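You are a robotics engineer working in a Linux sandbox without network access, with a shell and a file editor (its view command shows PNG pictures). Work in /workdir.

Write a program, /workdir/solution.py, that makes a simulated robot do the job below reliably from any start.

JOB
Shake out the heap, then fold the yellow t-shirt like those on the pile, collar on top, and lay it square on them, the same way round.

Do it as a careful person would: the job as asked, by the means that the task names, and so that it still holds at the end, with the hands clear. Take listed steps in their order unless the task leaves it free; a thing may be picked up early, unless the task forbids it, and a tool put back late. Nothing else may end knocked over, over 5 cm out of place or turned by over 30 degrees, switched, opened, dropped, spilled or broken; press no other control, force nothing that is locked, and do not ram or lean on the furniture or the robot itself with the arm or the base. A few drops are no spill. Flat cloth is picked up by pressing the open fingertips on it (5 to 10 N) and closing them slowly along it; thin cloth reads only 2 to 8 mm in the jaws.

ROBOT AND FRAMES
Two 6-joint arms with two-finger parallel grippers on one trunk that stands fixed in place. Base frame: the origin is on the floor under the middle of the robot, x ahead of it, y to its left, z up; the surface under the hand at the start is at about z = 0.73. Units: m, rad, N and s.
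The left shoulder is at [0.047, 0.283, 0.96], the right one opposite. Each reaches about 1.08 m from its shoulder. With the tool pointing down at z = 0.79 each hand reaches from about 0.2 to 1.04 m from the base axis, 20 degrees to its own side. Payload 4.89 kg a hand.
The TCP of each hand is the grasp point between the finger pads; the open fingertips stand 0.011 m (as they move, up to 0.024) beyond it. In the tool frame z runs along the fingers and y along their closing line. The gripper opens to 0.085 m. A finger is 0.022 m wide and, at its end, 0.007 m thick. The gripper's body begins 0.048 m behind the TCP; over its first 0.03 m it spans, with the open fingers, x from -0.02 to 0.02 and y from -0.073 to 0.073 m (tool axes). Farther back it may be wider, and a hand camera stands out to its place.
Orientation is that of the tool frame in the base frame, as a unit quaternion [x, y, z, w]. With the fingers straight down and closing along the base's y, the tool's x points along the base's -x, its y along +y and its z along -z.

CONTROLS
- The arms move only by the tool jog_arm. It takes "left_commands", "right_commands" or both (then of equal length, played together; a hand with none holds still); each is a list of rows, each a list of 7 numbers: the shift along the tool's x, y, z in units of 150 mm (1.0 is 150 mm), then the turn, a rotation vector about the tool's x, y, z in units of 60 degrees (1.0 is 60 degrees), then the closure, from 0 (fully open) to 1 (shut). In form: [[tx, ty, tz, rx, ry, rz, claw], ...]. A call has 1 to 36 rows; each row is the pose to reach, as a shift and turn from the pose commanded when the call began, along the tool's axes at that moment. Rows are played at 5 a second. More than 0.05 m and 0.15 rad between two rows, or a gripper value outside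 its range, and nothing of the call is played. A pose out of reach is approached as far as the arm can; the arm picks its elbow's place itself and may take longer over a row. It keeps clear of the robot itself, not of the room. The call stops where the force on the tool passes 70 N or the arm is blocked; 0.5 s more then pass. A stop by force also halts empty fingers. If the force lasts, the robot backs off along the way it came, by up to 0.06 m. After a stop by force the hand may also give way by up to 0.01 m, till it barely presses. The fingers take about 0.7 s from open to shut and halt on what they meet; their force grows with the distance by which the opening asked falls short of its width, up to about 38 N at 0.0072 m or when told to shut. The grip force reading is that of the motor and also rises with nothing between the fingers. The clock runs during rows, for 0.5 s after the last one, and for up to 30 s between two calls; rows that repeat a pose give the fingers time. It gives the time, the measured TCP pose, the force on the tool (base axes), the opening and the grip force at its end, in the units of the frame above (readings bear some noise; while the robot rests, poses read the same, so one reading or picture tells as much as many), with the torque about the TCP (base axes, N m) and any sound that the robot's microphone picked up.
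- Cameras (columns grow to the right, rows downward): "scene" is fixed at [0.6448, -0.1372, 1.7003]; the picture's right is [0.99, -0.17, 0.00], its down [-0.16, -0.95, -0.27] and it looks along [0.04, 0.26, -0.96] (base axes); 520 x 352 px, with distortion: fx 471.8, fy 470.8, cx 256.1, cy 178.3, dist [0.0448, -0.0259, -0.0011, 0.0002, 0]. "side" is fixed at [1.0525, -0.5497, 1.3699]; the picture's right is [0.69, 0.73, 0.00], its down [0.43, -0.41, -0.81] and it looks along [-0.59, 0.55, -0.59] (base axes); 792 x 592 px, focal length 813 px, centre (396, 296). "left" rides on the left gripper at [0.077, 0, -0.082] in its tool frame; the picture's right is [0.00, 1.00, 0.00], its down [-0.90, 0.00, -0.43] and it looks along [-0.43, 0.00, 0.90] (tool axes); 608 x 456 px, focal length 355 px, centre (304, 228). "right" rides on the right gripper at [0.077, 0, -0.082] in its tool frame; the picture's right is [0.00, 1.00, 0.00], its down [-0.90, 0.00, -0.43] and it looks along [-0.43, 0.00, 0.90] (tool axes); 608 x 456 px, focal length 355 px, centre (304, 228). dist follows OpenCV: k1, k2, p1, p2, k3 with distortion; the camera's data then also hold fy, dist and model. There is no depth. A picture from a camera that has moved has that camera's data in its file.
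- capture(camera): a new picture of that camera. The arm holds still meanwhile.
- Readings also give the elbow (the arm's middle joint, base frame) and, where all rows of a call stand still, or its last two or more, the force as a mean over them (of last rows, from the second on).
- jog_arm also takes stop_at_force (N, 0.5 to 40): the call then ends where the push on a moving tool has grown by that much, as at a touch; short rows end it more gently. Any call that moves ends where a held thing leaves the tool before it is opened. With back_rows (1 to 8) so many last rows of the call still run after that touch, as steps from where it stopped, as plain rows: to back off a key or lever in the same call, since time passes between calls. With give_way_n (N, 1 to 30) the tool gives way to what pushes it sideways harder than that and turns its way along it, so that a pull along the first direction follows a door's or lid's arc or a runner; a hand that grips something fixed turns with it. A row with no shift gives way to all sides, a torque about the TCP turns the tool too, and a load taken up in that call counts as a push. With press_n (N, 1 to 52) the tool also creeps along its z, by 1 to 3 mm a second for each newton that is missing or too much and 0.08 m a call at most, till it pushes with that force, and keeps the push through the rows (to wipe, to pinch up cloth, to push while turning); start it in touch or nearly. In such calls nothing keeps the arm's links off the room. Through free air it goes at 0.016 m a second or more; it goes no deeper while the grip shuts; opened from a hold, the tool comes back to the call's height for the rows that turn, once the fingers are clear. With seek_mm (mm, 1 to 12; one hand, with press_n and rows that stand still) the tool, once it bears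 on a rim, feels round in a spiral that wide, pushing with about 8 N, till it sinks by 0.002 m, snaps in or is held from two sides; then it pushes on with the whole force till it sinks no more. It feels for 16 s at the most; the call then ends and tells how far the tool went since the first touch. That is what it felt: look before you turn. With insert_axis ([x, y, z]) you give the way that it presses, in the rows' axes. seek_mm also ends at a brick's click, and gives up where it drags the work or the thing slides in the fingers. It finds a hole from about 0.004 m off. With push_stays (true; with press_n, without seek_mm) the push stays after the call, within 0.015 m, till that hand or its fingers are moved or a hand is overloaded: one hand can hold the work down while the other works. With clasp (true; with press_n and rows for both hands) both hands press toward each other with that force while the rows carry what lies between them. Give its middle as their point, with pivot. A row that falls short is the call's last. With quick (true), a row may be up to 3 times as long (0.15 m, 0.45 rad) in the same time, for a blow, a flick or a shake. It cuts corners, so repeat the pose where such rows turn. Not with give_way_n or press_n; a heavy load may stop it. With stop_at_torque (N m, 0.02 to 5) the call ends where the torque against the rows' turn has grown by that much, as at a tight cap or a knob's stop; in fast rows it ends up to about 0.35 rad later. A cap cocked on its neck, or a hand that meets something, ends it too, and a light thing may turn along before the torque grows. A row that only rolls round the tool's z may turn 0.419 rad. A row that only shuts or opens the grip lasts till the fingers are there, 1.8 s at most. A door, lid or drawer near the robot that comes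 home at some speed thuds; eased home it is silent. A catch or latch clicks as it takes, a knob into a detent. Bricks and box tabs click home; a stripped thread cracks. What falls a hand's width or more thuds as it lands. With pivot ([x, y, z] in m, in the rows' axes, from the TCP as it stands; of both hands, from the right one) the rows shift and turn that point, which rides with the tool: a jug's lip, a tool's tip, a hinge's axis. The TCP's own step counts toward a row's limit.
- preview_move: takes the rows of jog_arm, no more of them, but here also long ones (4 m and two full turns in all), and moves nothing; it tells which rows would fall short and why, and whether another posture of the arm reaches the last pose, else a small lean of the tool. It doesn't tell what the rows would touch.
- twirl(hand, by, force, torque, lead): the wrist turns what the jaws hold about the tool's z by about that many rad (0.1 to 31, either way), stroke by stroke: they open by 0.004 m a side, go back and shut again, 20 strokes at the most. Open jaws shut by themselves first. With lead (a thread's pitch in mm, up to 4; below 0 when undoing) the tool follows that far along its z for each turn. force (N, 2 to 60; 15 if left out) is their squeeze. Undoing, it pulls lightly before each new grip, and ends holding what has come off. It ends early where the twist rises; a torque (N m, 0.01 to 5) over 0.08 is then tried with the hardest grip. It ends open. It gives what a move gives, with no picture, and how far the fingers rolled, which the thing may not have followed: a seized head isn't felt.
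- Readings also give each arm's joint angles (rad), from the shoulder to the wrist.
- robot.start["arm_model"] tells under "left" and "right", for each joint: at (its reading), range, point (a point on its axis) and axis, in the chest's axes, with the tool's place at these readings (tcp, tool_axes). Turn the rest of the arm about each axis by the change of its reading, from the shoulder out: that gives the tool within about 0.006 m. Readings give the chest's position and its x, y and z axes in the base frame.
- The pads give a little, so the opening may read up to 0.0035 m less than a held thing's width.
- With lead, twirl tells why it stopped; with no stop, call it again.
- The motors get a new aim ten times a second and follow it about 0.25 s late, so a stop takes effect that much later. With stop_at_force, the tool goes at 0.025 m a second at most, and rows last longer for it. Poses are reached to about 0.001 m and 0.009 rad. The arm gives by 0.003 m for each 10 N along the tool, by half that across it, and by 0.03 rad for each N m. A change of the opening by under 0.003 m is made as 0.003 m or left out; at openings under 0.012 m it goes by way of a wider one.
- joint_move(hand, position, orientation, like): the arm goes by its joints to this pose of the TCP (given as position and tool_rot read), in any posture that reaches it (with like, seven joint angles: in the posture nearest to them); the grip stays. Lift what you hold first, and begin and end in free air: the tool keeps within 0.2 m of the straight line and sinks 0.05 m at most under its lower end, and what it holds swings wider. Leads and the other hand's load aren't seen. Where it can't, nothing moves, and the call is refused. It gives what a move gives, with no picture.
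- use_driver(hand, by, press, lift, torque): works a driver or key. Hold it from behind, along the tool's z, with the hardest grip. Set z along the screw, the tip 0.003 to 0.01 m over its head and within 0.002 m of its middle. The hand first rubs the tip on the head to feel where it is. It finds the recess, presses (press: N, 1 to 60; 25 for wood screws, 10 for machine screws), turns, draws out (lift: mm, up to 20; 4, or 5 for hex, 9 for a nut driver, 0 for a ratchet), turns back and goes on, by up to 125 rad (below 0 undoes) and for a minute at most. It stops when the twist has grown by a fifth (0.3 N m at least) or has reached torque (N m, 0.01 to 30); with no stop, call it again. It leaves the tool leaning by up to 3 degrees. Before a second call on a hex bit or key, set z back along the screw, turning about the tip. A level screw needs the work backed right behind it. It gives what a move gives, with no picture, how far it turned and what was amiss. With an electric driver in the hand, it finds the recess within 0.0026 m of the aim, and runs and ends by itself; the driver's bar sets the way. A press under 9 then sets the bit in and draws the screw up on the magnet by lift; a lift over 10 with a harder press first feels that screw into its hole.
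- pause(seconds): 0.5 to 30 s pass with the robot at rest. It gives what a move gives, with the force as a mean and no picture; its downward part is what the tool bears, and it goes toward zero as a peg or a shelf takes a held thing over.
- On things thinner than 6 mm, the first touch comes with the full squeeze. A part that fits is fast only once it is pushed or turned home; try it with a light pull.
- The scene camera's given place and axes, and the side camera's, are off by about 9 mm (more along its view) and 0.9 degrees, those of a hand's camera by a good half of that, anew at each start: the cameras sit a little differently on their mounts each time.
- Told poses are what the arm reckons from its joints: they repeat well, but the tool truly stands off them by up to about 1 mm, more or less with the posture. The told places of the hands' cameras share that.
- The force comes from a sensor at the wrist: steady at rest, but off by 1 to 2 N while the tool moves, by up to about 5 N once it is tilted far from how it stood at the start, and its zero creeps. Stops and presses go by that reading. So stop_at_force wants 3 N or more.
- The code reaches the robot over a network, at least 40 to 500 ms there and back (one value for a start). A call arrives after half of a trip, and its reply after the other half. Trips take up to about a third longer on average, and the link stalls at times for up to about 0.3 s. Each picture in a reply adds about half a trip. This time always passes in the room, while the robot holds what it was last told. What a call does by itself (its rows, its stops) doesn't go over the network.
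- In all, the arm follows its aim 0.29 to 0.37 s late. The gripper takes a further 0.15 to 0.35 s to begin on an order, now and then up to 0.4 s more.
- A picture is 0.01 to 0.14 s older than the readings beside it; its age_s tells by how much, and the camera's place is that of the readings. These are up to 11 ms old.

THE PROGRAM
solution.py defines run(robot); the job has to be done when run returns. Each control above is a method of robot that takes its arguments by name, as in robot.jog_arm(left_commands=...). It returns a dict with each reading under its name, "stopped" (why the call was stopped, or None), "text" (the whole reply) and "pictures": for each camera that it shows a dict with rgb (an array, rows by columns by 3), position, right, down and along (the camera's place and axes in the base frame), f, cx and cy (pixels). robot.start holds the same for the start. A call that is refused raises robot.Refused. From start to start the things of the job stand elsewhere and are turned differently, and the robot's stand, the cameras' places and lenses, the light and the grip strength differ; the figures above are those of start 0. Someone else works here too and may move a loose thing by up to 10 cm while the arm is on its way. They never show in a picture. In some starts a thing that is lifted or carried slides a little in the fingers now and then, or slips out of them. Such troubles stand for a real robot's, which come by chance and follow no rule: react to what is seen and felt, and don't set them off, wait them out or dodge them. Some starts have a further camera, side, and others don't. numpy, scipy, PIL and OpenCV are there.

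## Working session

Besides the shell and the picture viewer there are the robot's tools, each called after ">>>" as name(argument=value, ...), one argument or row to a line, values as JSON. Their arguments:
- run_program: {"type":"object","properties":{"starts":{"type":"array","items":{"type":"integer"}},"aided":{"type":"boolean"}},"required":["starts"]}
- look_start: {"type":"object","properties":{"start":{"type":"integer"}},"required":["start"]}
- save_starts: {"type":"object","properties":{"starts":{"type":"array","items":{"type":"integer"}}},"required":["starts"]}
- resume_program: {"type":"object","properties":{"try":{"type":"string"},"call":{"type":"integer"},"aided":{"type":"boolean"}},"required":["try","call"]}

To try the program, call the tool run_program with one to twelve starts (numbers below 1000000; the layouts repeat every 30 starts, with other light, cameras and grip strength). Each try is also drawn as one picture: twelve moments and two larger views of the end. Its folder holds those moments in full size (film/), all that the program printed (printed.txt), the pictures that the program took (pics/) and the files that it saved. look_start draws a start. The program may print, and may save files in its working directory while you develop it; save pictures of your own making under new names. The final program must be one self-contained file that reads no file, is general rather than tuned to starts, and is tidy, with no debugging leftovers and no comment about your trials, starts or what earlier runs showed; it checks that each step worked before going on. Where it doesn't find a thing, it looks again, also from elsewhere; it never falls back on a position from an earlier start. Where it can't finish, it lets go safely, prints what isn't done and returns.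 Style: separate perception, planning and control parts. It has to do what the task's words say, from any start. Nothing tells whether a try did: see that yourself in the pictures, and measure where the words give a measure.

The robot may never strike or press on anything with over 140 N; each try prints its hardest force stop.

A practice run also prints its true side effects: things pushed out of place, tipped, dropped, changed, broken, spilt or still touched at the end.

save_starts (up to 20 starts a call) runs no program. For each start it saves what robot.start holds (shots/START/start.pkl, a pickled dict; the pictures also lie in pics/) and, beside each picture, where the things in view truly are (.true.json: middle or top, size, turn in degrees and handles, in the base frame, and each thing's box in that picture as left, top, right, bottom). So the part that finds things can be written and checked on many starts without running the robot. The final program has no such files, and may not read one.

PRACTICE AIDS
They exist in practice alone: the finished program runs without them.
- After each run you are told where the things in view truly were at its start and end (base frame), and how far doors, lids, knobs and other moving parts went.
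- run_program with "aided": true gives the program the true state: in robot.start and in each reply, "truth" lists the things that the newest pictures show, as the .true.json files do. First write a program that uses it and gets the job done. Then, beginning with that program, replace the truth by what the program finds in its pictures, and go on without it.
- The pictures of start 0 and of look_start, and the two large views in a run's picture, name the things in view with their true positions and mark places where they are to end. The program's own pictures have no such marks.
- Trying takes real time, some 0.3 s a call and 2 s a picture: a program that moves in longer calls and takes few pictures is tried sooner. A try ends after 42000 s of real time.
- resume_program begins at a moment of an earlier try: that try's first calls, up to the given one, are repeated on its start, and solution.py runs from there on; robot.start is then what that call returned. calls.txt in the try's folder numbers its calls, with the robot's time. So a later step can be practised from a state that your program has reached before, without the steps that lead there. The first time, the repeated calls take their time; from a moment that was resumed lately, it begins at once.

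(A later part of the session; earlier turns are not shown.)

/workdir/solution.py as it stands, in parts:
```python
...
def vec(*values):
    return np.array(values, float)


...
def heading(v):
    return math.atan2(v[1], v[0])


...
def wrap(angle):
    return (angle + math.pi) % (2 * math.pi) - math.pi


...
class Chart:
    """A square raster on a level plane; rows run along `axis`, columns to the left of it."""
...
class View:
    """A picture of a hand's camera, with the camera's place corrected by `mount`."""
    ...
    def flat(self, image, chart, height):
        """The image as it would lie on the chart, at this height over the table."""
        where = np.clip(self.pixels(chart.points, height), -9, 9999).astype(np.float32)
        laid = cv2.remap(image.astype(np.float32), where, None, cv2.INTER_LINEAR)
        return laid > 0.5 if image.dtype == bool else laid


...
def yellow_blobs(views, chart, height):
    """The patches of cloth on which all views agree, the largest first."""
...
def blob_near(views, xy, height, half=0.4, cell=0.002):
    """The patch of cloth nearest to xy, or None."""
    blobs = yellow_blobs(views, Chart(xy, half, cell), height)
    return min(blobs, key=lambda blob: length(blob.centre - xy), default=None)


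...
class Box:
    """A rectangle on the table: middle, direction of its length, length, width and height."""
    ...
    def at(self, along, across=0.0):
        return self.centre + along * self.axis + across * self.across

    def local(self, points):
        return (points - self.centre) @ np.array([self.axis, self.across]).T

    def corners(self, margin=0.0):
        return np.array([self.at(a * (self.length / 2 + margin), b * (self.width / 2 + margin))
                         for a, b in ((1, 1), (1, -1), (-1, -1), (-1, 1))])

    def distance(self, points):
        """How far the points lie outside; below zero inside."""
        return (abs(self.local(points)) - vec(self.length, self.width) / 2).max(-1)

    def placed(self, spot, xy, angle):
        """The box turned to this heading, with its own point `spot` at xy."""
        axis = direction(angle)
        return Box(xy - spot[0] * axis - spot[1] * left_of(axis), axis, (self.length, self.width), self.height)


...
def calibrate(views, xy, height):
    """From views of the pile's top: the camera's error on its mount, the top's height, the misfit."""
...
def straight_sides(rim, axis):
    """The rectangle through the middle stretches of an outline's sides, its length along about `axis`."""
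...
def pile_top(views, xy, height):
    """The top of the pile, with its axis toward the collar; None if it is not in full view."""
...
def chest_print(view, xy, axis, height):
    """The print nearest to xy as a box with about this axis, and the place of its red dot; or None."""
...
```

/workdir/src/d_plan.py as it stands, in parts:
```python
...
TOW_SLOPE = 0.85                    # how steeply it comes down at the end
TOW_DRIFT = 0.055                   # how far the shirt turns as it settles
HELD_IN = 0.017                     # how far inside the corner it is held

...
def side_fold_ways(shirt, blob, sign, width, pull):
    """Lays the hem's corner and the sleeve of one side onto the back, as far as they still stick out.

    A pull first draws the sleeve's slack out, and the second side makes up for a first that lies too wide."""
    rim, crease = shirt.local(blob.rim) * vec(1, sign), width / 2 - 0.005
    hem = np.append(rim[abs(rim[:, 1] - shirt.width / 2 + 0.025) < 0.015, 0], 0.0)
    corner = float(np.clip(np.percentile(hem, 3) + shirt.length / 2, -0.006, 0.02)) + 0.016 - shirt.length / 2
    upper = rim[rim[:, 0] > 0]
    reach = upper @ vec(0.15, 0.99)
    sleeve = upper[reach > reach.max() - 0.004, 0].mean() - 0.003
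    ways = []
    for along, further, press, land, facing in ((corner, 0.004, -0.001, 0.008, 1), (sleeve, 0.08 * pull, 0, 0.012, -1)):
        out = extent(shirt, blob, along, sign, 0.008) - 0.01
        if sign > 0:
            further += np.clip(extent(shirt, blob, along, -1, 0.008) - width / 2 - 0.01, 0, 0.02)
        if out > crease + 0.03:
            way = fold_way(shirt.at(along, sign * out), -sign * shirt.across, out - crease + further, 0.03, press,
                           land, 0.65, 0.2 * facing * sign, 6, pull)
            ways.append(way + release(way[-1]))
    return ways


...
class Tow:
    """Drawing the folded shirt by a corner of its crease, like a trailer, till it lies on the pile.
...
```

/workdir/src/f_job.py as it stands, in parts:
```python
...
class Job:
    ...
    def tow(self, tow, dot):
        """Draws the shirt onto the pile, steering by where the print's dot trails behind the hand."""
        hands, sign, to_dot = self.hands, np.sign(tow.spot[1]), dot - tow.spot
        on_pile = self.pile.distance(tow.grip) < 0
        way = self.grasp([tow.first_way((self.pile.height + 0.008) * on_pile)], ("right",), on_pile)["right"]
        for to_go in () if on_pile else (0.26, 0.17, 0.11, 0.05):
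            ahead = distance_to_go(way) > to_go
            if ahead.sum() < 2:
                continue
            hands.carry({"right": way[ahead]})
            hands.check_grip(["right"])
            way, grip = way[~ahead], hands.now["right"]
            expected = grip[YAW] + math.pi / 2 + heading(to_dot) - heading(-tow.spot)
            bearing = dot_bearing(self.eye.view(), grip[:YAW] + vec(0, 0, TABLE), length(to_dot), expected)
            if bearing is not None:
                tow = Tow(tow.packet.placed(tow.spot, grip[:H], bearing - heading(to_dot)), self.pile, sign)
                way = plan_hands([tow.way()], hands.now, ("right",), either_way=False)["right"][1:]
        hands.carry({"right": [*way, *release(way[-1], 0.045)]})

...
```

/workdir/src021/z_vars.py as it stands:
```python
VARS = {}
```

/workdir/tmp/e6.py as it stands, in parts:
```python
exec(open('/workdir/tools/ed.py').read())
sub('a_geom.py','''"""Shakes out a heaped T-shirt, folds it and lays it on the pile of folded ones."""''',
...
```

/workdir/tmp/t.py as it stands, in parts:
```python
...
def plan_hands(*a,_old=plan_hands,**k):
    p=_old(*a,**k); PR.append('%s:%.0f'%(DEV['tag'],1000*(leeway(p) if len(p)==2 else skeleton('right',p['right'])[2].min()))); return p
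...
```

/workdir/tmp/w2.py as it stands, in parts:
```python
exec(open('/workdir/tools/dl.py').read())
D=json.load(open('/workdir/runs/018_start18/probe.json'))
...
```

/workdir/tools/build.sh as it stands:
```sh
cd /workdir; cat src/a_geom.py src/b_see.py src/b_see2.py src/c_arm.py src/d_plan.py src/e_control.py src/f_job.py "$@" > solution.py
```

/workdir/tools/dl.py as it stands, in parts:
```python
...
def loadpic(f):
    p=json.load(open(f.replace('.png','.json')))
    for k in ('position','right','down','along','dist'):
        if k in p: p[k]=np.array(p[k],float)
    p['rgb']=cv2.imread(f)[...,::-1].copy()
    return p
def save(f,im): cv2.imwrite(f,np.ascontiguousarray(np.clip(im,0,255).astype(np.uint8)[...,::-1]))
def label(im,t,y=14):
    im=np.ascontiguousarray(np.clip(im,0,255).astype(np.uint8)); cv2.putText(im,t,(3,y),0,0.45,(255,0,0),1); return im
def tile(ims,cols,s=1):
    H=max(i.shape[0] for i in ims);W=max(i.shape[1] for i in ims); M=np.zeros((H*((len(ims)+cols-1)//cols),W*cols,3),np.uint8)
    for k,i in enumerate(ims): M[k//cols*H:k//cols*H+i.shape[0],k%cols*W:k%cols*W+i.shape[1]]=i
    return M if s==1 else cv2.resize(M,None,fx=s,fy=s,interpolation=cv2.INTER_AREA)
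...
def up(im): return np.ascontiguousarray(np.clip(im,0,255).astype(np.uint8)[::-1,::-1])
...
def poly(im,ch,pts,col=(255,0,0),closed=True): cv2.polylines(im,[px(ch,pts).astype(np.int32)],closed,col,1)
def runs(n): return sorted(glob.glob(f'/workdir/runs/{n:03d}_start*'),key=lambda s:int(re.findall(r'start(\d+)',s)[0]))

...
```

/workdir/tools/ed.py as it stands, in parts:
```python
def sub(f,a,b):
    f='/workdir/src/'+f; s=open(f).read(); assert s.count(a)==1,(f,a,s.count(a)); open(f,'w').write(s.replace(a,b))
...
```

```bash
cd /workdir; cat > tmp/judge.py <<'EOF'
exec(open('/workdir/tools/dl.py').read())
CAM=np.array([[0,1,0],[-0.9023,0,-0.4311],[-0.4311,0,0.9023]])
def load(f):
    p=loadpic(f); A=np.array([p['right'],p['down'],p['along']]); rot=A.T@CAM
    p['tool']=(p['position']-rot@vec(0.077,0,-0.082),rot); p['opening']=0.085; return p
ims=[]; ends=[]
for r in runs(int(sys.argv[1])):
    s=r.split('start')[1]
    F=[f for f in sorted(glob.glob(r+'/pics/*_right.png')) if not os.path.basename(f).startswith('000')]
    V=[View(load(f)) for f in F[:10]]
    k=next(i for i,v in enumerate(V) if v.position[2]<1.29)
    b=[b for b in yellow_blobs([V[k-1]],Chart((0.7,-0.3),0.85,0.004),0.03) if b.fill>0.84 and 0.025<b.area<0.055 and b.centre[1]<-0.25][0]
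    views=V[k:k+4]+[V[k-1]]; m,h,mis=calibrate(views,b.centre,0.04); P=pile_top(views,b.centre,h)
    B=Box(P.at(0.003,-0.001),P.axis,(0.229,0.189))
    v=View(load(F[-1]),m); size=330; ch=Chart(P.centre,0.17,0.34/size,P.axis)
    im=up(v.flat(v.rgb,ch,0.058))[:size,:size].copy(); poly(im,ch,B.corners(),(255,0,0)); poly(im,ch,B.corners(0.025),(0,0,255)); ims.append(label(im,s))
    blob=blob_near([v],P.centre,0.058,0.25,0.001)
    if blob is None or P.distance(blob.centre)>0: print(s,'not on the pile'); continue
    loc=B.local(blob.rim); lo,hi=loc.min(0),loc.max(0); half=vec(B.length,B.width)/2
    K=straight_sides(blob.rim,P.axis); pr=chest_print(v,P.centre,P.axis,0.07)
    print(s,'size %3.0f x %3.0f'%tuple(1000*(hi-lo)),'| past the edges: collar %3.0f left %3.0f crease %3.0f right %3.0f'%(*(1000*(hi-half)),*(1000*(-lo-half))),
          '| turn %2.0f'%math.degrees(wrap(heading(K.axis)-heading(P.axis))),'| past own sides %2.0f'%(1000*K.distance(blob.rim).max()),'fill %.2f'%blob.fill,
          '| dot',pr and (1000*B.local(pr[1])).round(),'|',len(F),'pics',open(r+'/printed.txt').read().strip().replace('\n',' / ')[:90])
save('/workdir/tmp/j.png',tile(ims,4))
EOF
python3 tmp/judge.py 22; cmp solution.py runs/022_start1003/solution.py && echo same
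```

```text
1003 size 229 x 208 | past the edges: collar  -0 left  19 crease   0 right  -0 | turn  5 | past own sides 12 fill 0.87 | dot [-17.   1.] | 26 pics The shirt lies folded on the pile.
1012 size 229 x 202 | past the edges: collar   5 left   6 crease  -5 right   6 | turn -0 | past own sides  5 fill 0.90 | dot [-10.  -8.] | 26 pics The shirt lies folded on the pile.
1027 size 232 x 198 | past the edges: collar  -3 left  16 crease   6 right  -7 | turn  3 | past own sides 11 fill 0.86 | dot [-16.   3.] | 26 pics The shirt lies folded on the pile.
1034 size 230 x 202 | past the edges: collar  -2 left  15 crease   3 right  -2 | turn  5 | past own sides  8 fill 0.88 | dot [-18.   5.] | 26 pics The shirt lies folded on the pile.
1046 size 226 x 204 | past the edges: collar   2 left  13 crease  -5 right   3 | turn  1 | past own sides  7 fill 0.89 | dot [-15.   3.] | 26 pics The shirt lies folded on the pile.
1058 size 222 x 196 | past the edges: collar  -0 left   2 crease  -7 right   5 | turn  2 | past own sides  6 fill 0.91 | dot [-15. -18.] | 26 pics The shirt lies folded on the pile.
1061 size 232 x 200 | past the edges: collar   7 left  12 crease  -3 right  -1 | turn  3 | past own sides  7 fill 0.88 | dot [-10. -11.] | 26 pics The shirt lies folded on the pile.
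1075 size 225 x 187 | past the edges: collar   3 left   0 crease  -7 right  -3 | turn  2 | past own sides  6 fill 0.91 | dot [-8.  1.] | 26 pics The shirt lies folded on the pile.
1080 size 230 x 196 | past the edges: collar   1 left   8 crease  -0 right  -1 | turn  3 | past own sides  6 fill 0.90 | dot [-16.  -8.] | 26 pics The shirt lies folded on the pile.
1099 size 226 x 191 | past the edges: collar   1 left   5 crease  -5 right  -3 | turn  3 | past own sides  6 fill 0.91 | dot [-16.  -2.] | 26 pics The shirt lies folded on the pile.
1116 size 224 x 205 | past the edges: collar   1 left  12 crease  -6 right   4 | turn  3 | past own sides  8 fill 0.89 | dot [-11.  -7.] | 26 pics The shirt lies folded on the pile.
1129 size 234 x 201 | past the edges: collar   6 left   7 crease  -1 right   5 | turn  1 | past own sides  7 fill 0.91 | dot [-10.  -2.] | 26 pics The shirt lies folded on the pile.
same
```

View /workdir/tmp/j.png

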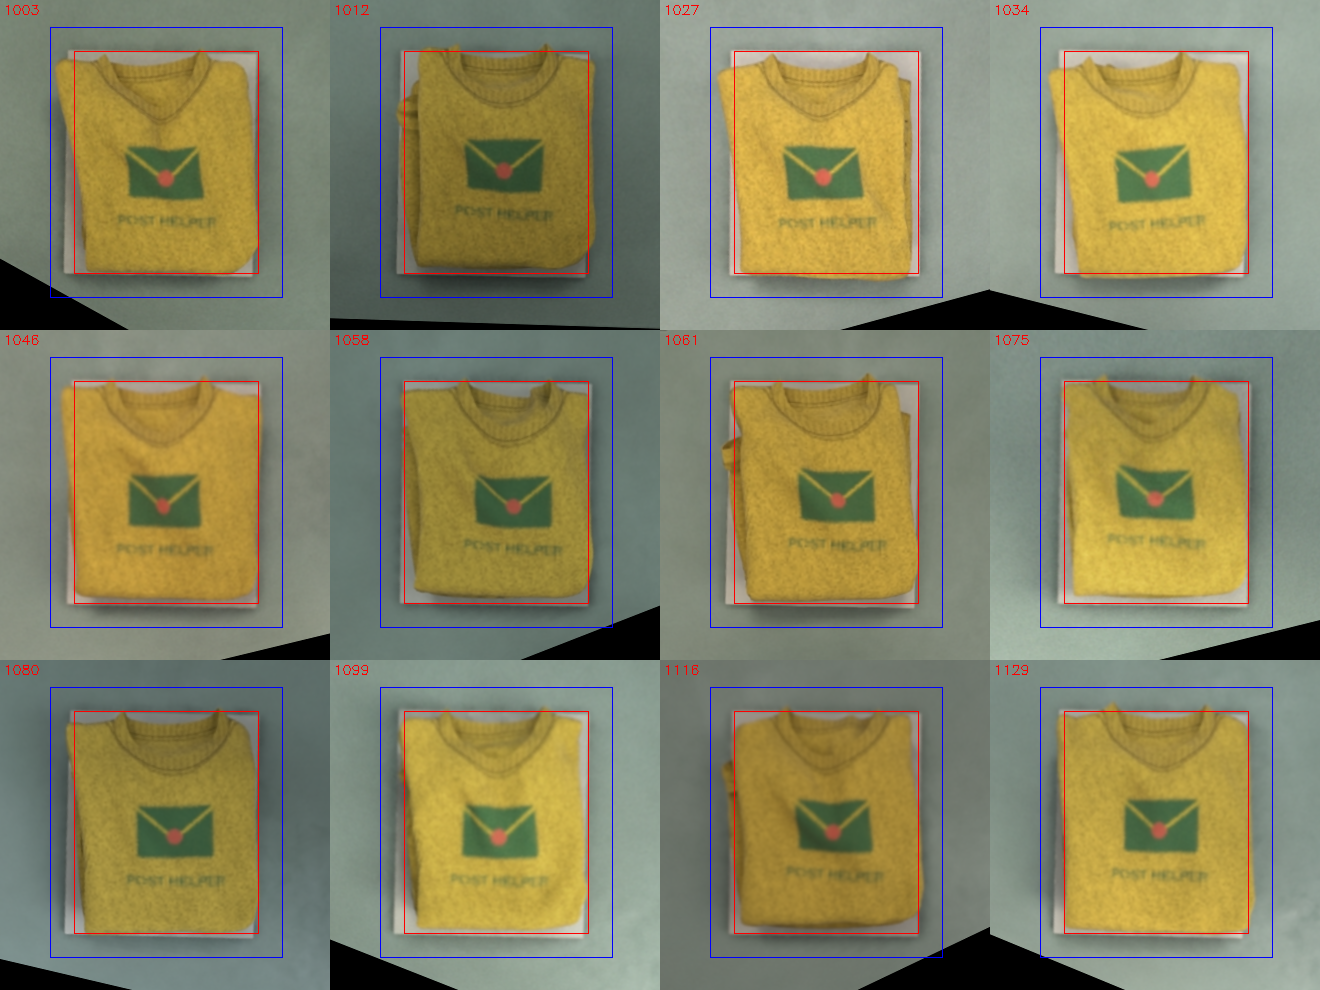

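```bash
cd /workdir; sed -i 's/v=View(load(F\[-1\]),m)/v=View(load(F[int(sys.argv[2]) if len(sys.argv)>2 else -1]),m)/' tmp/judge.py; python3 tmp/judge.py 21 -3 | cut -c1-150; echo; python3 tmp/judge.py 17 -3 2>&1 | cut -c1-150
```

```text
30 size 241 x 208 | past the edges: collar   4 left  19 crease   8 right   0 | turn  6 | past own sides  8 fill 0.88 | dot [-15.  -9.] | 28 pics The s
31 size 232 x 194 | past the edges: collar   2 left   9 crease   1 right  -4 | turn  3 | past own sides 10 fill 0.87 | dot [-14.  -4.] | 28 pics The s
36 size 229 x 198 | past the edges: collar   2 left   8 crease  -1 right   1 | turn  2 | past own sides  6 fill 0.90 | dot [-14. -11.] | 28 pics The s
41 size 231 x 185 | past the edges: collar   2 left   2 crease   0 right  -5 | turn  2 | past own sides  6 fill 0.92 | dot [-13.  -5.] | 28 pics The s
43 size 227 x 195 | past the edges: collar   3 left   5 crease  -4 right   1 | turn  3 | past own sides  6 fill 0.92 | dot [-13.  -8.] | 28 pics The s
44 size 231 x 194 | past the edges: collar   7 left   4 crease  -6 right   1 | turn  2 | past own sides  6 fill 0.90 | dot [-10.  -7.] | 28 pics The s
45 size 232 x 194 | past the edges: collar   7 left   1 crease  -4 right   4 | turn  0 | past own sides  9 fill 0.88 | dot [ -6. -20.] | 28 pics The s
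49 size 230 x 196 | past the edges: collar   2 left   8 crease  -1 right  -1 | turn  4 | past own sides  6 fill 0.90 | dot [-16.   2.] | 28 pics The s
52 size 236 x 197 | past the edges: collar   4 left   6 crease   3 right   2 | turn  1 | past own sides  6 fill 0.90 | dot [-10.  -3.] | 28 pics The s
54 size 242 x 210 | past the edges: collar  11 left  11 crease   2 right   9 | turn -0 | past own sides  8 fill 0.88 | dot [ -8. -13.] | 28 pics The s
55 size 234 x 213 | past the edges: collar   4 left  13 crease   1 right  12 | turn -1 | past own sides 10 fill 0.86 | dot [-14.  -6.] | 29 pics The s
58 size 235 x 204 | past the edges: collar   9 left   9 crease  -3 right   5 | turn  4 | past own sides  6 fill 0.90 | dot [-9. -3.] | 29 pics The shi

2 size 233 x 225 | past the edges: collar -12 left  30 crease  16 right   6 | turn  5 | past own sides 11 fill 0.84 | dot [-19.  -3.] | 28 pics Not do
3 size 227 x 204 | past the edges: collar   2 left  13 crease  -4 right   2 | turn  4 | past own sides  5 fill 0.90 | dot [-8. -3.] | 28 pics The shir
4 size 227 x 205 | past the edges: collar   1 left   9 crease  -3 right   7 | turn  3 | past own sides  6 fill 0.91 | dot [-13.  -8.] | 28 pics The sh
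9 size 245 x 199 | past the edges: collar   3 left   7 crease  13 right   3 | turn  6 | past own sides  6 fill 0.91 | dot [-16.  -7.] | 28 pics The sh
10 size 230 x 204 | past the edges: collar   0 left   7 crease   1 right   7 | turn  3 | past own sides  6 fill 0.92 | dot [-14.  -6.] | 28 pics The s
12 size 229 x 195 | past the edges: collar   6 left   1 crease  -6 right   5 | turn -1 | past own sides  5 fill 0.90 | dot [-5. -8.] | 28 pics The shi
16 size 237 x 217 | past the edges: collar   6 left  22 crease   2 right   6 | turn  1 | past own sides 12 fill 0.87 | dot [-15. -10.] | 29 pics The s
17 size 240 x 196 | past the edges: collar   7 left   5 crease   4 right   1 | turn  6 | past own sides  7 fill 0.89 | dot [-10.   4.] | 28 pics The s
18 size 206 x  83 | past the edges: collar -20 left  25 crease  -3 right -131 | turn -1 | past own sides  4 fill 0.89 | dot None | 16 pics Not done: f
21 size 232 x 199 | past the edges: collar   1 left   7 crease   2 right   3 | turn  4 | past own sides  7 fill 0.91 | dot [-14.  -7.] | 28 pics The s
27 size 243 x 223 | past the edges: collar  14 left  35 crease  -0 right  -1 | turn  5 | past own sides  9 fill 0.84 | dot [32.  2.] | 32 pics Not don
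29 size 256 x 250 | past the edges: collar  16 left  47 crease  10 right  14 | turn  6 | past own sides 30 fill 0.78 | dot [ 33. -16.] | 37 pics Not d
```

View /workdir/runs/022_start1003/film.png

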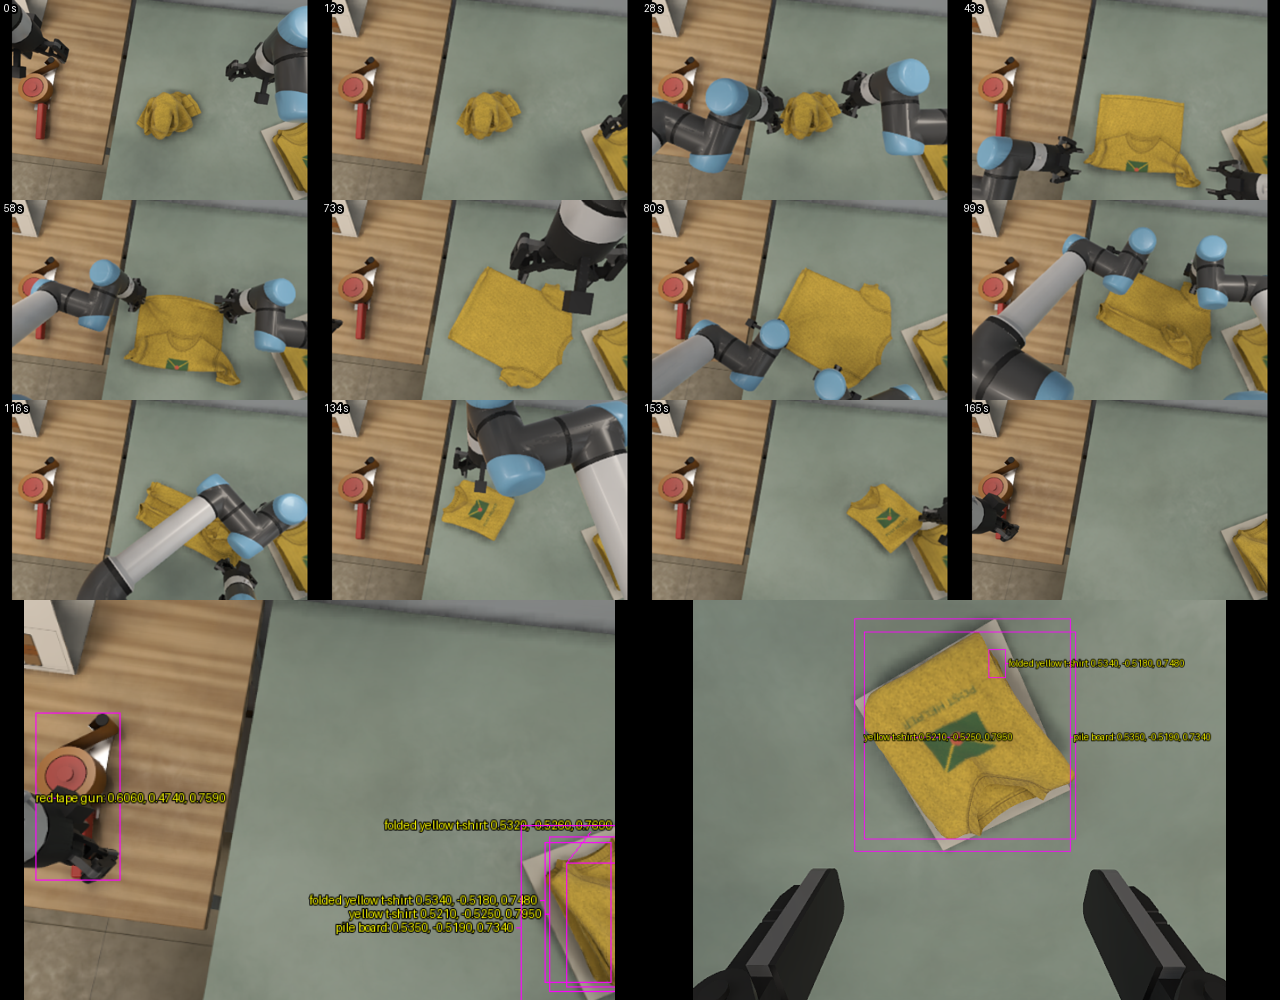

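```bash
cd /workdir; cp -r src src022; cp solution.py tmp/sol022.py; cat > tmp/e7.py <<'EOF'
exec(open('/workdir/tools/ed.py').read())
sub('d_plan.py','TOW_DRIFT = 0.055 ','TOW_DRIFT = 0.075 ')
sub('d_plan.py','''HELD_IN = 0.017 ''','''TOW_LAG = 0.08                      # how far it lags in its turn when its print hangs out of sight
HELD_IN = 0.017 ''')
sub('d_plan.py','''    for along, further, press, land, facing in ((corner, 0.004, -0.001, 0.008, 1), (sleeve, 0.08 * pull, 0, 0.012, -1)):
''','''    for along, further, press, land, facing in ((corner, 0.004, -0.001, 0.008, 1),
                                                (sleeve, 0.002 + 0.08 * pull, 0.0, 0.012, -1)):
''')
sub('f_job.py','''            if bearing is not None:
                tow = Tow(tow.packet.placed(tow.spot, grip[:H], bearing - heading(to_dot)), self.pile, sign)
                way = plan_hands([tow.way()], hands.now, ("right",), either_way=False)["right"][1:]
''','''            angle = (expected - TOW_LAG if bearing is None else bearing) - heading(to_dot)
            tow = Tow(tow.packet.placed(tow.spot, grip[:H], angle), self.pile, sign)
            way = plan_hands([tow.way()], hands.now, ("right",), either_way=False)["right"][1:]
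''')
EOF
python3 tmp/e7.py; sh tools/build.sh src/z_dev.py src/z_vars.py; python3 tmp/t.py 2 20 23 16 9| awk '{print $1,$2,$3,$4,$5,$6,$7,$8,$9,$10,$11,$(NF-3),$(NF-2),$(NF-1),$NF}' | cut -c1-200; BLIND=1 python3 tmp/t.py 2 20 23 16 9 | awk '{print $1,$2,$(NF-3),$(NF-2),$(NF-1),$NF}' | cut -c1-200; sh tools/build.sh; awk 'length>120{print FILENAME": "FNR": "length}' solution.py; tail -22 solution.py
```

```text
The shirt lies folded on the pile.     folded on the pile.
2 151 3s a80 p0.08 S1:9 S2:11 F1:10 F2:22 X:4 T:18 -3deg [ 0.014 -0.008]
The shirt lies folded on the pile.     folded on the pile.
20 146 4s a90 p0.00 S1:40 S2:-0 F1:36 F2:36 X:4 T:22 -2deg [ 0.014 -0.006]
The shirt lies folded on the pile.     folded on the pile.
23 146 4s a90 p0.00 S1:45 S2:5 F1:36 F2:36 X:13 T:31 -3deg [ 0.014 -0.006]
The shirt lies folded on the pile.     folded on the pile.
16 152 3s a70 p0.08 S1:18 S2:15 F1:10 F2:12 X:2 T:62 -3deg [ 0.012 -0.011]
The shirt lies folded on the pile.     folded on the pile.
9 144 4s a75 p0.00 S1:33 S2:18 F1:16 F2:36 X:4 T:61 -2deg [ 0.014 -0.006]
The shirt folded on the pile.
2 143 [1.19,0.8,0.8,0.32,-0.33,-0.8,-0.8,-0.8,-0.8,-0.8,-0.8,-0.8,-0.38]0.00650.0164 -1deg [0.013 0.001]
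The shirt folded on the pile.
20 138 [0.96,0.8,0.79,-0.06,-0.8,-0.8,-0.8,-0.8,-0.8,-0.8,-0.8,-0.8,-0.44]0.00690.0162 -1deg [0.012 0.002]
The shirt folded on the pile.
23 138 [0.86,0.8,0.68,-0.11,-0.8,-0.8,-0.8,-0.8,-0.8,-0.8,-0.8,-0.8,-0.26]0.00640.0145 -1deg [0.011 0.002]
The shirt folded on the pile.
16 144 -2deg [ 0.012 -0.003]
The shirt folded on the pile.
9 135 [ 0.011 -0. ]
            tows = [tow for tow in (Tow(packet, self.pile, sign) for sign in (1, -1))
                    if self.pile.distance(tow.grip) < -0.005 and off_square(tow.outcome, self.pile) < error - 0.005]
            if not tows:
                break
            self.attempt(self.tow, min(tows, key=lambda tow: off_square(tow.outcome, self.pile)), dot)
        if max(error, overhang - 0.005) > TOLERANCE:
            raise Trouble(f"a corner lies {max(error, overhang):.3f} m off the pile's")


def run(robot):
    job = Job(robot)
    steps = ((job.survey, "finding the pile and the heap"), (job.shake_out, "shaking out the heap"),
             (job.fold, "folding the shirt"), (job.stack, "laying it square on the pile"))
    for done, (step, _) in enumerate(steps):
        try:
            step()
        except Exception as trouble:  # whatever ends the job, the hands must let go
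            print(f"Not done: {', '.join(name for _, name in steps[done:])}; {trouble}.")
            with contextlib.suppress(robot.Refused):
                job.hands.let_go()
            return
    print("The shirt lies folded on the pile.")
```

>>> run_program(
  starts=[2012,2013,2014,2015,2019,2026,2027,2028,2030,2031,2033,2037],
  aided=false,
)

```text
start 2012: the program ran to its end; ended at 193 s after 68 calls; force stops 0; side effects: none; picture: runs/023_start2012/film.png
truly, at the start (base frame, m): yellow t-shirt middle [0.856, -0.179, 0.762], its own corners (two of the hem, then the upper outer ends) [[0.778, -0.191, 0.731], [0.849, -0.176, 0.731], [0.915, -0.273, 0.731], [0.794, -0.108, 0.731]], the middle of its top edge [0.942, -0.193, 0.735], 20% lying open; red tape gun middle [0.806, 0.274, 0.759], turned 10.0 degrees
truly, at the end (base frame, m): yellow t-shirt middle [0.735, -0.721, 0.794], its own corners (two of the hem, then the upper outer ends) [[0.801, -0.697, 0.797], [0.777, -0.76, 0.796], [0.766, -0.701, 0.788], [0.75, -0.716, 0.806]], the middle of its top edge [0.834, -0.777, 0.776], 27% lying open; folded yellow t-shirt middle [0.73, -0.721, 0.769], turned -110.0 degrees; folded yellow t-shirt middle [0.746, -0.718, 0.748], turned -113.0 degrees; pile board middle [0.745, -0.72, 0.734], turned -112.0 degrees; red tape gun middle [0.806, 0.274, 0.759], turned 10.0 degrees
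The shirt lies folded on the pile.

start 2013: the program ran to its end; ended at 176 s after 67 calls; force stops 0; side effects: none; picture: runs/023_start2013/film.png
truly, at the start (base frame, m): yellow t-shirt middle [0.778, -0.007, 0.762], its own corners (two of the hem, then the upper outer ends) [[0.699, -0.001, 0.731], [0.772, -0.003, 0.731], [0.814, -0.112, 0.731], [0.735, 0.077, 0.731]], the middle of its top edge [0.858, -0.041, 0.735], 21% lying open; red tape gun middle [0.756, 0.474, 0.759], turned 10.0 degrees
truly, at the end (base frame, m): yellow t-shirt middle [0.682, -0.683, 0.795], its own corners (two of the hem, then the upper outer ends) [[0.724, -0.629, 0.791], [0.743, -0.69, 0.797], [0.693, -0.688, 0.788], [0.7, -0.657, 0.801]], the middle of its top edge [0.793, -0.654, 0.781], 27% lying open; folded yellow t-shirt middle [0.693, -0.677, 0.748], turned -77.0 degrees; pile board middle [0.693, -0.679, 0.734], turned -76.0 degrees; red tape gun middle [0.756, 0.474, 0.759], turned 10.0 degrees
The shirt lies folded on the pile.

start 2014: the program ran to its end; ended at 173 s after 67 calls; force stops 0; side effects: none; picture: runs/023_start2014/film.png
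truly, at the start (base frame, m): yellow t-shirt middle [0.733, -0.035, 0.762], its own corners (two of the hem, then the upper outer ends) [[0.654, -0.03, 0.731], [0.727, -0.031, 0.731], [0.771, -0.139, 0.731], [0.688, 0.048, 0.731]], the middle of its top edge [0.814, -0.067, 0.735], 21% lying open
truly, at the end (base frame, m): yellow t-shirt middle [0.614, -0.646, 0.794], its own corners (two of the hem, then the upper outer ends) [[0.664, -0.563, 0.789], [0.685, -0.656, 0.8], [0.628, -0.662, 0.788], [0.679, -0.655, 0.807]], the middle of its top edge [0.723, -0.617, 0.781], 28% lying open; folded yellow t-shirt middle [0.624, -0.649, 0.769], turned -71.0 degrees; folded yellow t-shirt middle [0.627, -0.641, 0.748], turned -74.0 degrees; pile board middle [0.627, -0.643, 0.734], turned -72.0 degrees; red tape gun middle [0.756, 0.424, 0.759], turned 10.0 degrees
The shirt lies folded on the pile.

start 2015: the program ran to its end; ended at 171 s after 67 calls; force stops 0; side effects: none; picture: runs/023_start2015/film.png
truly, at the start (base frame, m): yellow t-shirt middle [0.833, -0.199, 0.762], its own corners (two of the hem, then the upper outer ends) [[0.755, -0.213, 0.731], [0.826, -0.196, 0.731], [0.893, -0.292, 0.731], [0.77, -0.129, 0.731]], the middle of its top edge [0.919, -0.212, 0.735], 21% lying open
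truly, at the end (base frame, m): yellow t-shirt middle [0.733, -0.728, 0.794], its own corners (two of the hem, then the upper outer ends) [[0.777, -0.657, 0.791], [0.803, -0.741, 0.8], [0.738, -0.68, 0.788], [0.789, -0.726, 0.804]], the middle of its top edge [0.846, -0.709, 0.781], 29% lying open; folded yellow t-shirt middle [0.744, -0.731, 0.769], turned -72.0 degrees; folded yellow t-shirt middle [0.747, -0.723, 0.748], turned -74.0 degrees; pile board middle [0.747, -0.724, 0.734], turned -73.0 degrees; red tape gun middle [0.806, 0.274, 0.759], turned 10.0 degrees
The shirt lies folded on the pile.

start 2019: the program ran to its end; ended at 179 s after 67 calls; force stops 0; side effects: none; picture: runs/023_start2019/film.png
truly, at the start (base frame, m): yellow t-shirt middle [0.718, -0.11, 0.762], its own corners (two of the hem, then the upper outer ends) [[0.639, -0.111, 0.731], [0.712, -0.106, 0.731], [0.763, -0.211, 0.731], [0.667, -0.03, 0.731]], the middle of its top edge [0.801, -0.136, 0.735], 21% lying open; red tape gun middle [0.656, 0.374, 0.759], turned 10.0 degrees
truly, at the end (base frame, m): yellow t-shirt middle [0.477, -0.692, 0.794], its own corners (two of the hem, then the upper outer ends) [[0.543, -0.632, 0.79], [0.528, -0.707, 0.793], [0.49, -0.731, 0.79], [0.48, -0.667, 0.799]], the middle of its top edge [0.588, -0.673, 0.781], 27% lying open; red tape gun middle [0.656, 0.374, 0.759], turned 10.0 degrees; folded yellow t-shirt middle [0.478, -0.686, 0.769], turned -75.0 degrees; folded yellow t-shirt middle [0.482, -0.679, 0.748], turned -78.0 degrees; pile board middle [0.482, -0.68, 0.734], turned -77.0 degrees
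The shirt lies folded on the pile.

start 2026: the program ran to its end; ended at 184 s after 67 calls; force stops 0; side effects: none; picture: runs/023_start2026/film.png
truly, at the start (base frame, m): yellow t-shirt middle [0.736, -0.216, 0.762], its own corners (two of the hem, then the upper outer ends) [[0.659, -0.199, 0.731], [0.731, -0.21, 0.731], [0.757, -0.324, 0.731], [0.704, -0.127, 0.731]], the middle of its top edge [0.811, -0.26, 0.735], 21% lying open; red tape gun middle [0.756, 0.224, 0.759], turned 10.0 degrees
truly, at the end (base frame, m): yellow t-shirt middle [0.694, -0.89, 0.793], its own corners (two of the hem, then the upper outer ends) [[0.767, -0.855, 0.791], [0.776, -0.901, 0.792], [0.712, -0.832, 0.793], [0.709, -0.879, 0.797]], the middle of its top edge [0.808, -0.891, 0.781], 27% lying open; folded yellow t-shirt middle [0.696, -0.885, 0.769], turned -76.0 degrees; pile board middle [0.7, -0.879, 0.734], turned -77.0 degrees; red tape gun middle [0.756, 0.224, 0.759], turned 10.0 degrees
Not done: laying it square on the pile; a corner lies 0.026 m off the pile's.

start 2027: the program ran to its end; ended at 193 s after 69 calls; force stops 0; side effects: none; picture: runs/023_start2027/film.png
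truly, at the start (base frame, m): yellow t-shirt middle [0.677, -0.121, 0.762], its own corners (two of the hem, then the upper outer ends) [[0.6, -0.104, 0.731], [0.672, -0.115, 0.731], [0.698, -0.229, 0.731], [0.646, -0.032, 0.731]], the middle of its top edge [0.752, -0.165, 0.735], 20% lying open; red tape gun middle [0.656, 0.374, 0.759], turned 10.0 degrees; folded yellow t-shirt middle [0.513, -0.644, 0.769], turned -86.0 degrees; folded yellow t-shirt middle [0.518, -0.638, 0.748], turned -88.0 degrees
truly, at the end (base frame, m): yellow t-shirt middle [0.506, -0.649, 0.793], its own corners (two of the hem, then the upper outer ends) [[0.576, -0.598, 0.793], [0.562, -0.655, 0.799], [0.523, -0.705, 0.794], [0.543, -0.694, 0.802]], the middle of its top edge [0.623, -0.647, 0.781], 28% lying open; red tape gun middle [0.656, 0.374, 0.759], turned 10.0 degrees; folded yellow t-shirt middle [0.512, -0.645, 0.769], turned -86.0 degrees; folded yellow t-shirt middle [0.518, -0.638, 0.748], turned -88.0 degrees; pile board middle [0.518, -0.639, 0.734], turned -87.0 degrees
The shirt lies folded on the pile.

start 2028: the program ran to its end; ended at 200 s after 68 calls; force stops 0; side effects: none; picture: runs/023_start2028/film.png
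truly, at the start (base frame, m): yellow t-shirt middle [0.702, -0.226, 0.762], its own corners (two of the hem, then the upper outer ends) [[0.623, -0.227, 0.731], [0.696, -0.221, 0.731], [0.748, -0.326, 0.731], [0.651, -0.146, 0.731]], the middle of its top edge [0.785, -0.251, 0.735], 21% lying open; red tape gun middle [0.656, 0.224, 0.759], turned 10.0 degrees
truly, at the end (base frame, m): yellow t-shirt middle [0.595, -0.811, 0.794], its own corners (two of the hem, then the upper outer ends) [[0.662, -0.781, 0.799], [0.644, -0.849, 0.803], [0.595, -0.891, 0.78], [0.593, -0.806, 0.793]], the middle of its top edge [0.706, -0.839, 0.777], 29% lying open; red tape gun middle [0.656, 0.224, 0.759], turned 10.0 degrees; folded yellow t-shirt middle [0.593, -0.812, 0.769], turned -104.0 degrees; folded yellow t-shirt middle [0.6, -0.807, 0.748], turned -106.0 degrees; pile board middle [0.6, -0.809, 0.734], turned -105.0 degrees
The shirt lies folded on the pile.

start 2030: the program ran to its end; ended at 183 s after 67 calls; force stops 0; side effects: none; picture: runs/023_start2030/film.png
truly, at the start (base frame, m): yellow t-shirt middle [0.786, 0.111, 0.762], its own corners (two of the hem, then the upper outer ends) [[0.707, 0.103, 0.731], [0.779, 0.115, 0.731], [0.839, 0.015, 0.731], [0.728, 0.186, 0.731]], the middle of its top edge [0.87, 0.093, 0.735], 21% lying open; red tape gun middle [0.706, 0.524, 0.759], turned 10.0 degrees
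truly, at the end (base frame, m): yellow t-shirt middle [0.658, -0.471, 0.794], its own corners (two of the hem, then the upper outer ends) [[0.736, -0.477, 0.79], [0.695, -0.519, 0.794], [0.665, -0.501, 0.789], [0.68, -0.435, 0.793]], the middle of its top edge [0.773, -0.498, 0.778], 28% lying open; folded yellow t-shirt middle [0.661, -0.467, 0.769], turned -102.0 degrees; folded yellow t-shirt middle [0.668, -0.462, 0.748], turned -104.0 degrees; pile board middle [0.668, -0.463, 0.734], turned -103.0 degrees; red tape gun middle [0.706, 0.524, 0.759], turned 10.0 degrees
The shirt lies folded on the pile.

start 2031: the program ran to its end; ended at 202 s after 73 calls; force stops 0; side effects: none; picture: runs/023_start2031/film.png
truly, at the start (base frame, m): yellow t-shirt middle [0.684, -0.11, 0.762], its own corners (two of the hem, then the upper outer ends) [[0.608, -0.086, 0.731], [0.679, -0.104, 0.731], [0.696, -0.22, 0.731], [0.66, -0.019, 0.731]], the middle of its top edge [0.755, -0.161, 0.735], 20% lying open; red tape gun middle [0.606, 0.374, 0.759], turned 10.0 degrees; folded yellow t-shirt middle [0.527, -0.699, 0.769], turned -102.0 degrees; folded yellow t-shirt middle [0.534, -0.694, 0.748], turned -105.0 degrees; pile board middle [0.533, -0.696, 0.734], turned -103.0 degrees
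truly, at the end (base frame, m): yellow t-shirt middle [0.521, -0.696, 0.793], its own corners (two of the hem, then the upper outer ends) [[0.588, -0.655, 0.798], [0.584, -0.73, 0.792], [0.525, -0.727, 0.793], [0.542, -0.742, 0.81]], the middle of its top edge [0.624, -0.733, 0.781], 27% lying open; red tape gun middle [0.606, 0.374, 0.759], turned 10.0 degrees; folded yellow t-shirt middle [0.525, -0.697, 0.769], turned -102.0 degrees; folded yellow t-shirt middle [0.533, -0.693, 0.748], turned -105.0 degrees; pile board middle [0.533, -0.696, 0.734], turned -103.0 degrees
The shirt lies folded on the pile.

start 2033: the program ran to its end; ended at 203 s after 67 calls; force stops 0; side effects: none; picture: runs/023_start2033/film.png
truly, at the start (base frame, m): yellow t-shirt middle [0.759, 0.259, 0.762], its own corners (two of the hem, then the upper outer ends) [[0.681, 0.267, 0.731], [0.753, 0.264, 0.731], [0.793, 0.153, 0.731], [0.718, 0.343, 0.731]], the middle of its top edge [0.838, 0.223, 0.735], 21% lying open
truly, at the end (base frame, m): yellow t-shirt middle [0.64, -0.404, 0.794], its own corners (two of the hem, then the upper outer ends) [[0.695, -0.37, 0.79], [0.691, -0.439, 0.792], [0.649, -0.458, 0.791], [0.693, -0.423, 0.801]], the middle of its top edge [0.757, -0.401, 0.781], 30% lying open; folded yellow t-shirt middle [0.652, -0.401, 0.769], turned -92.0 degrees; folded yellow t-shirt middle [0.658, -0.395, 0.748], turned -94.0 degrees; pile board middle [0.658, -0.397, 0.734], turned -93.0 degrees
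The shirt lies folded on the pile.

start 2037: the program ran to its end; ended at 168 s after 67 calls; force stops 0; side effects: none; picture: runs/023_start2037/film.png
truly, at the start (base frame, m): yellow t-shirt middle [0.643, -0.034, 0.762], its own corners (two of the hem, then the upper outer ends) [[0.567, -0.011, 0.731], [0.638, -0.028, 0.731], [0.655, -0.144, 0.731], [0.618, 0.057, 0.731]], the middle of its top edge [0.714, -0.084, 0.735], 20% lying open; red tape gun middle [0.656, 0.424, 0.759], turned 10.0 degrees
truly, at the end (base frame, m): yellow t-shirt middle [0.56, -0.736, 0.794], its own corners (two of the hem, then the upper outer ends) [[0.609, -0.69, 0.796], [0.638, -0.74, 0.79], [0.569, -0.775, 0.788], [0.553, -0.689, 0.791]], the middle of its top edge [0.668, -0.687, 0.781], 28% lying open; red tape gun middle [0.656, 0.424, 0.759], turned 10.0 degrees; folded yellow t-shirt middle [0.569, -0.725, 0.748], turned -69.0 degrees; pile board middle [0.569, -0.726, 0.734], turned -68.0 degrees
The shirt lies folded on the pile.
```

```bash
cd /workdir; cmp solution.py runs/023_start2012/solution.py && echo same; python3 tmp/judge.py 23
```

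```text
same
2012 size 235 x 182 | past the edges: collar   3 left  -6 crease   2 right  -1 | turn -1 | past own sides  4 fill 0.90 | dot [ -6. -14.] | 26 pics The shirt lies folded on the pile.
2013 size 231 x 188 | past the edges: collar   4 left   3 crease  -2 right  -5 | turn  2 | past own sides  6 fill 0.90 | dot [-8. -8.] | 26 pics The shirt lies folded on the pile.
2014 size 223 x 199 | past the edges: collar  -3 left  10 crease  -3 right   0 | turn  2 | past own sides  6 fill 0.90 | dot [-17. -11.] | 26 pics The shirt lies folded on the pile.
2015 size 229 x 203 | past the edges: collar   3 left  11 crease  -2 right   3 | turn  3 | past own sides  7 fill 0.91 | dot [-15. -14.] | 26 pics The shirt lies folded on the pile.
2019 size 229 x 188 | past the edges: collar   7 left  -5 crease  -7 right   4 | turn -2 | past own sides  5 fill 0.90 | dot [-5. -9.] | 26 pics The shirt lies folded on the pile.
2026 size 232 x 185 | past the edges: collar   7 left  -8 crease  -5 right   4 | turn -3 | past own sides  7 fill 0.90 | dot [-11. -16.] | 26 pics Not done: laying it square on the pile; a corner lies 0.026 m off the pile's.
2027 size 228 x 199 | past the edges: collar   3 left   8 crease  -4 right   2 | turn  2 | past own sides  9 fill 0.87 | dot [-12. -11.] | 27 pics The shirt lies folded on the pile.
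2028 size 232 x 195 | past the edges: collar   9 left   4 crease  -6 right   2 | turn  0 | past own sides  7 fill 0.93 | dot [-4. -1.] | 26 pics The shirt lies folded on the pile.
2030 size 236 x 189 | past the edges: collar   7 left -10 crease   0 right   9 | turn -2 | past own sides  6 fill 0.90 | dot [-5. -5.] | 26 pics The shirt lies folded on the pile.
2031 size 225 x 196 | past the edges: collar  -0 left   4 crease  -4 right   3 | turn -1 | past own sides  9 fill 0.87 | dot [-13.   4.] | 27 pics The shirt lies folded on the pile.
2033 size 241 x 211 | past the edges: collar   3 left  14 crease   9 right   8 | turn  2 | past own sides  8 fill 0.86 | dot [-13.   0.] | 26 pics The shirt lies folded on the pile.
2037 size 238 x 194 | past the edges: collar   6 left   8 crease   3 right  -4 | turn  1 | past own sides 12 fill 0.87 | dot [-8.  1.] | 26 pics The shirt lies folded on the pile.
```

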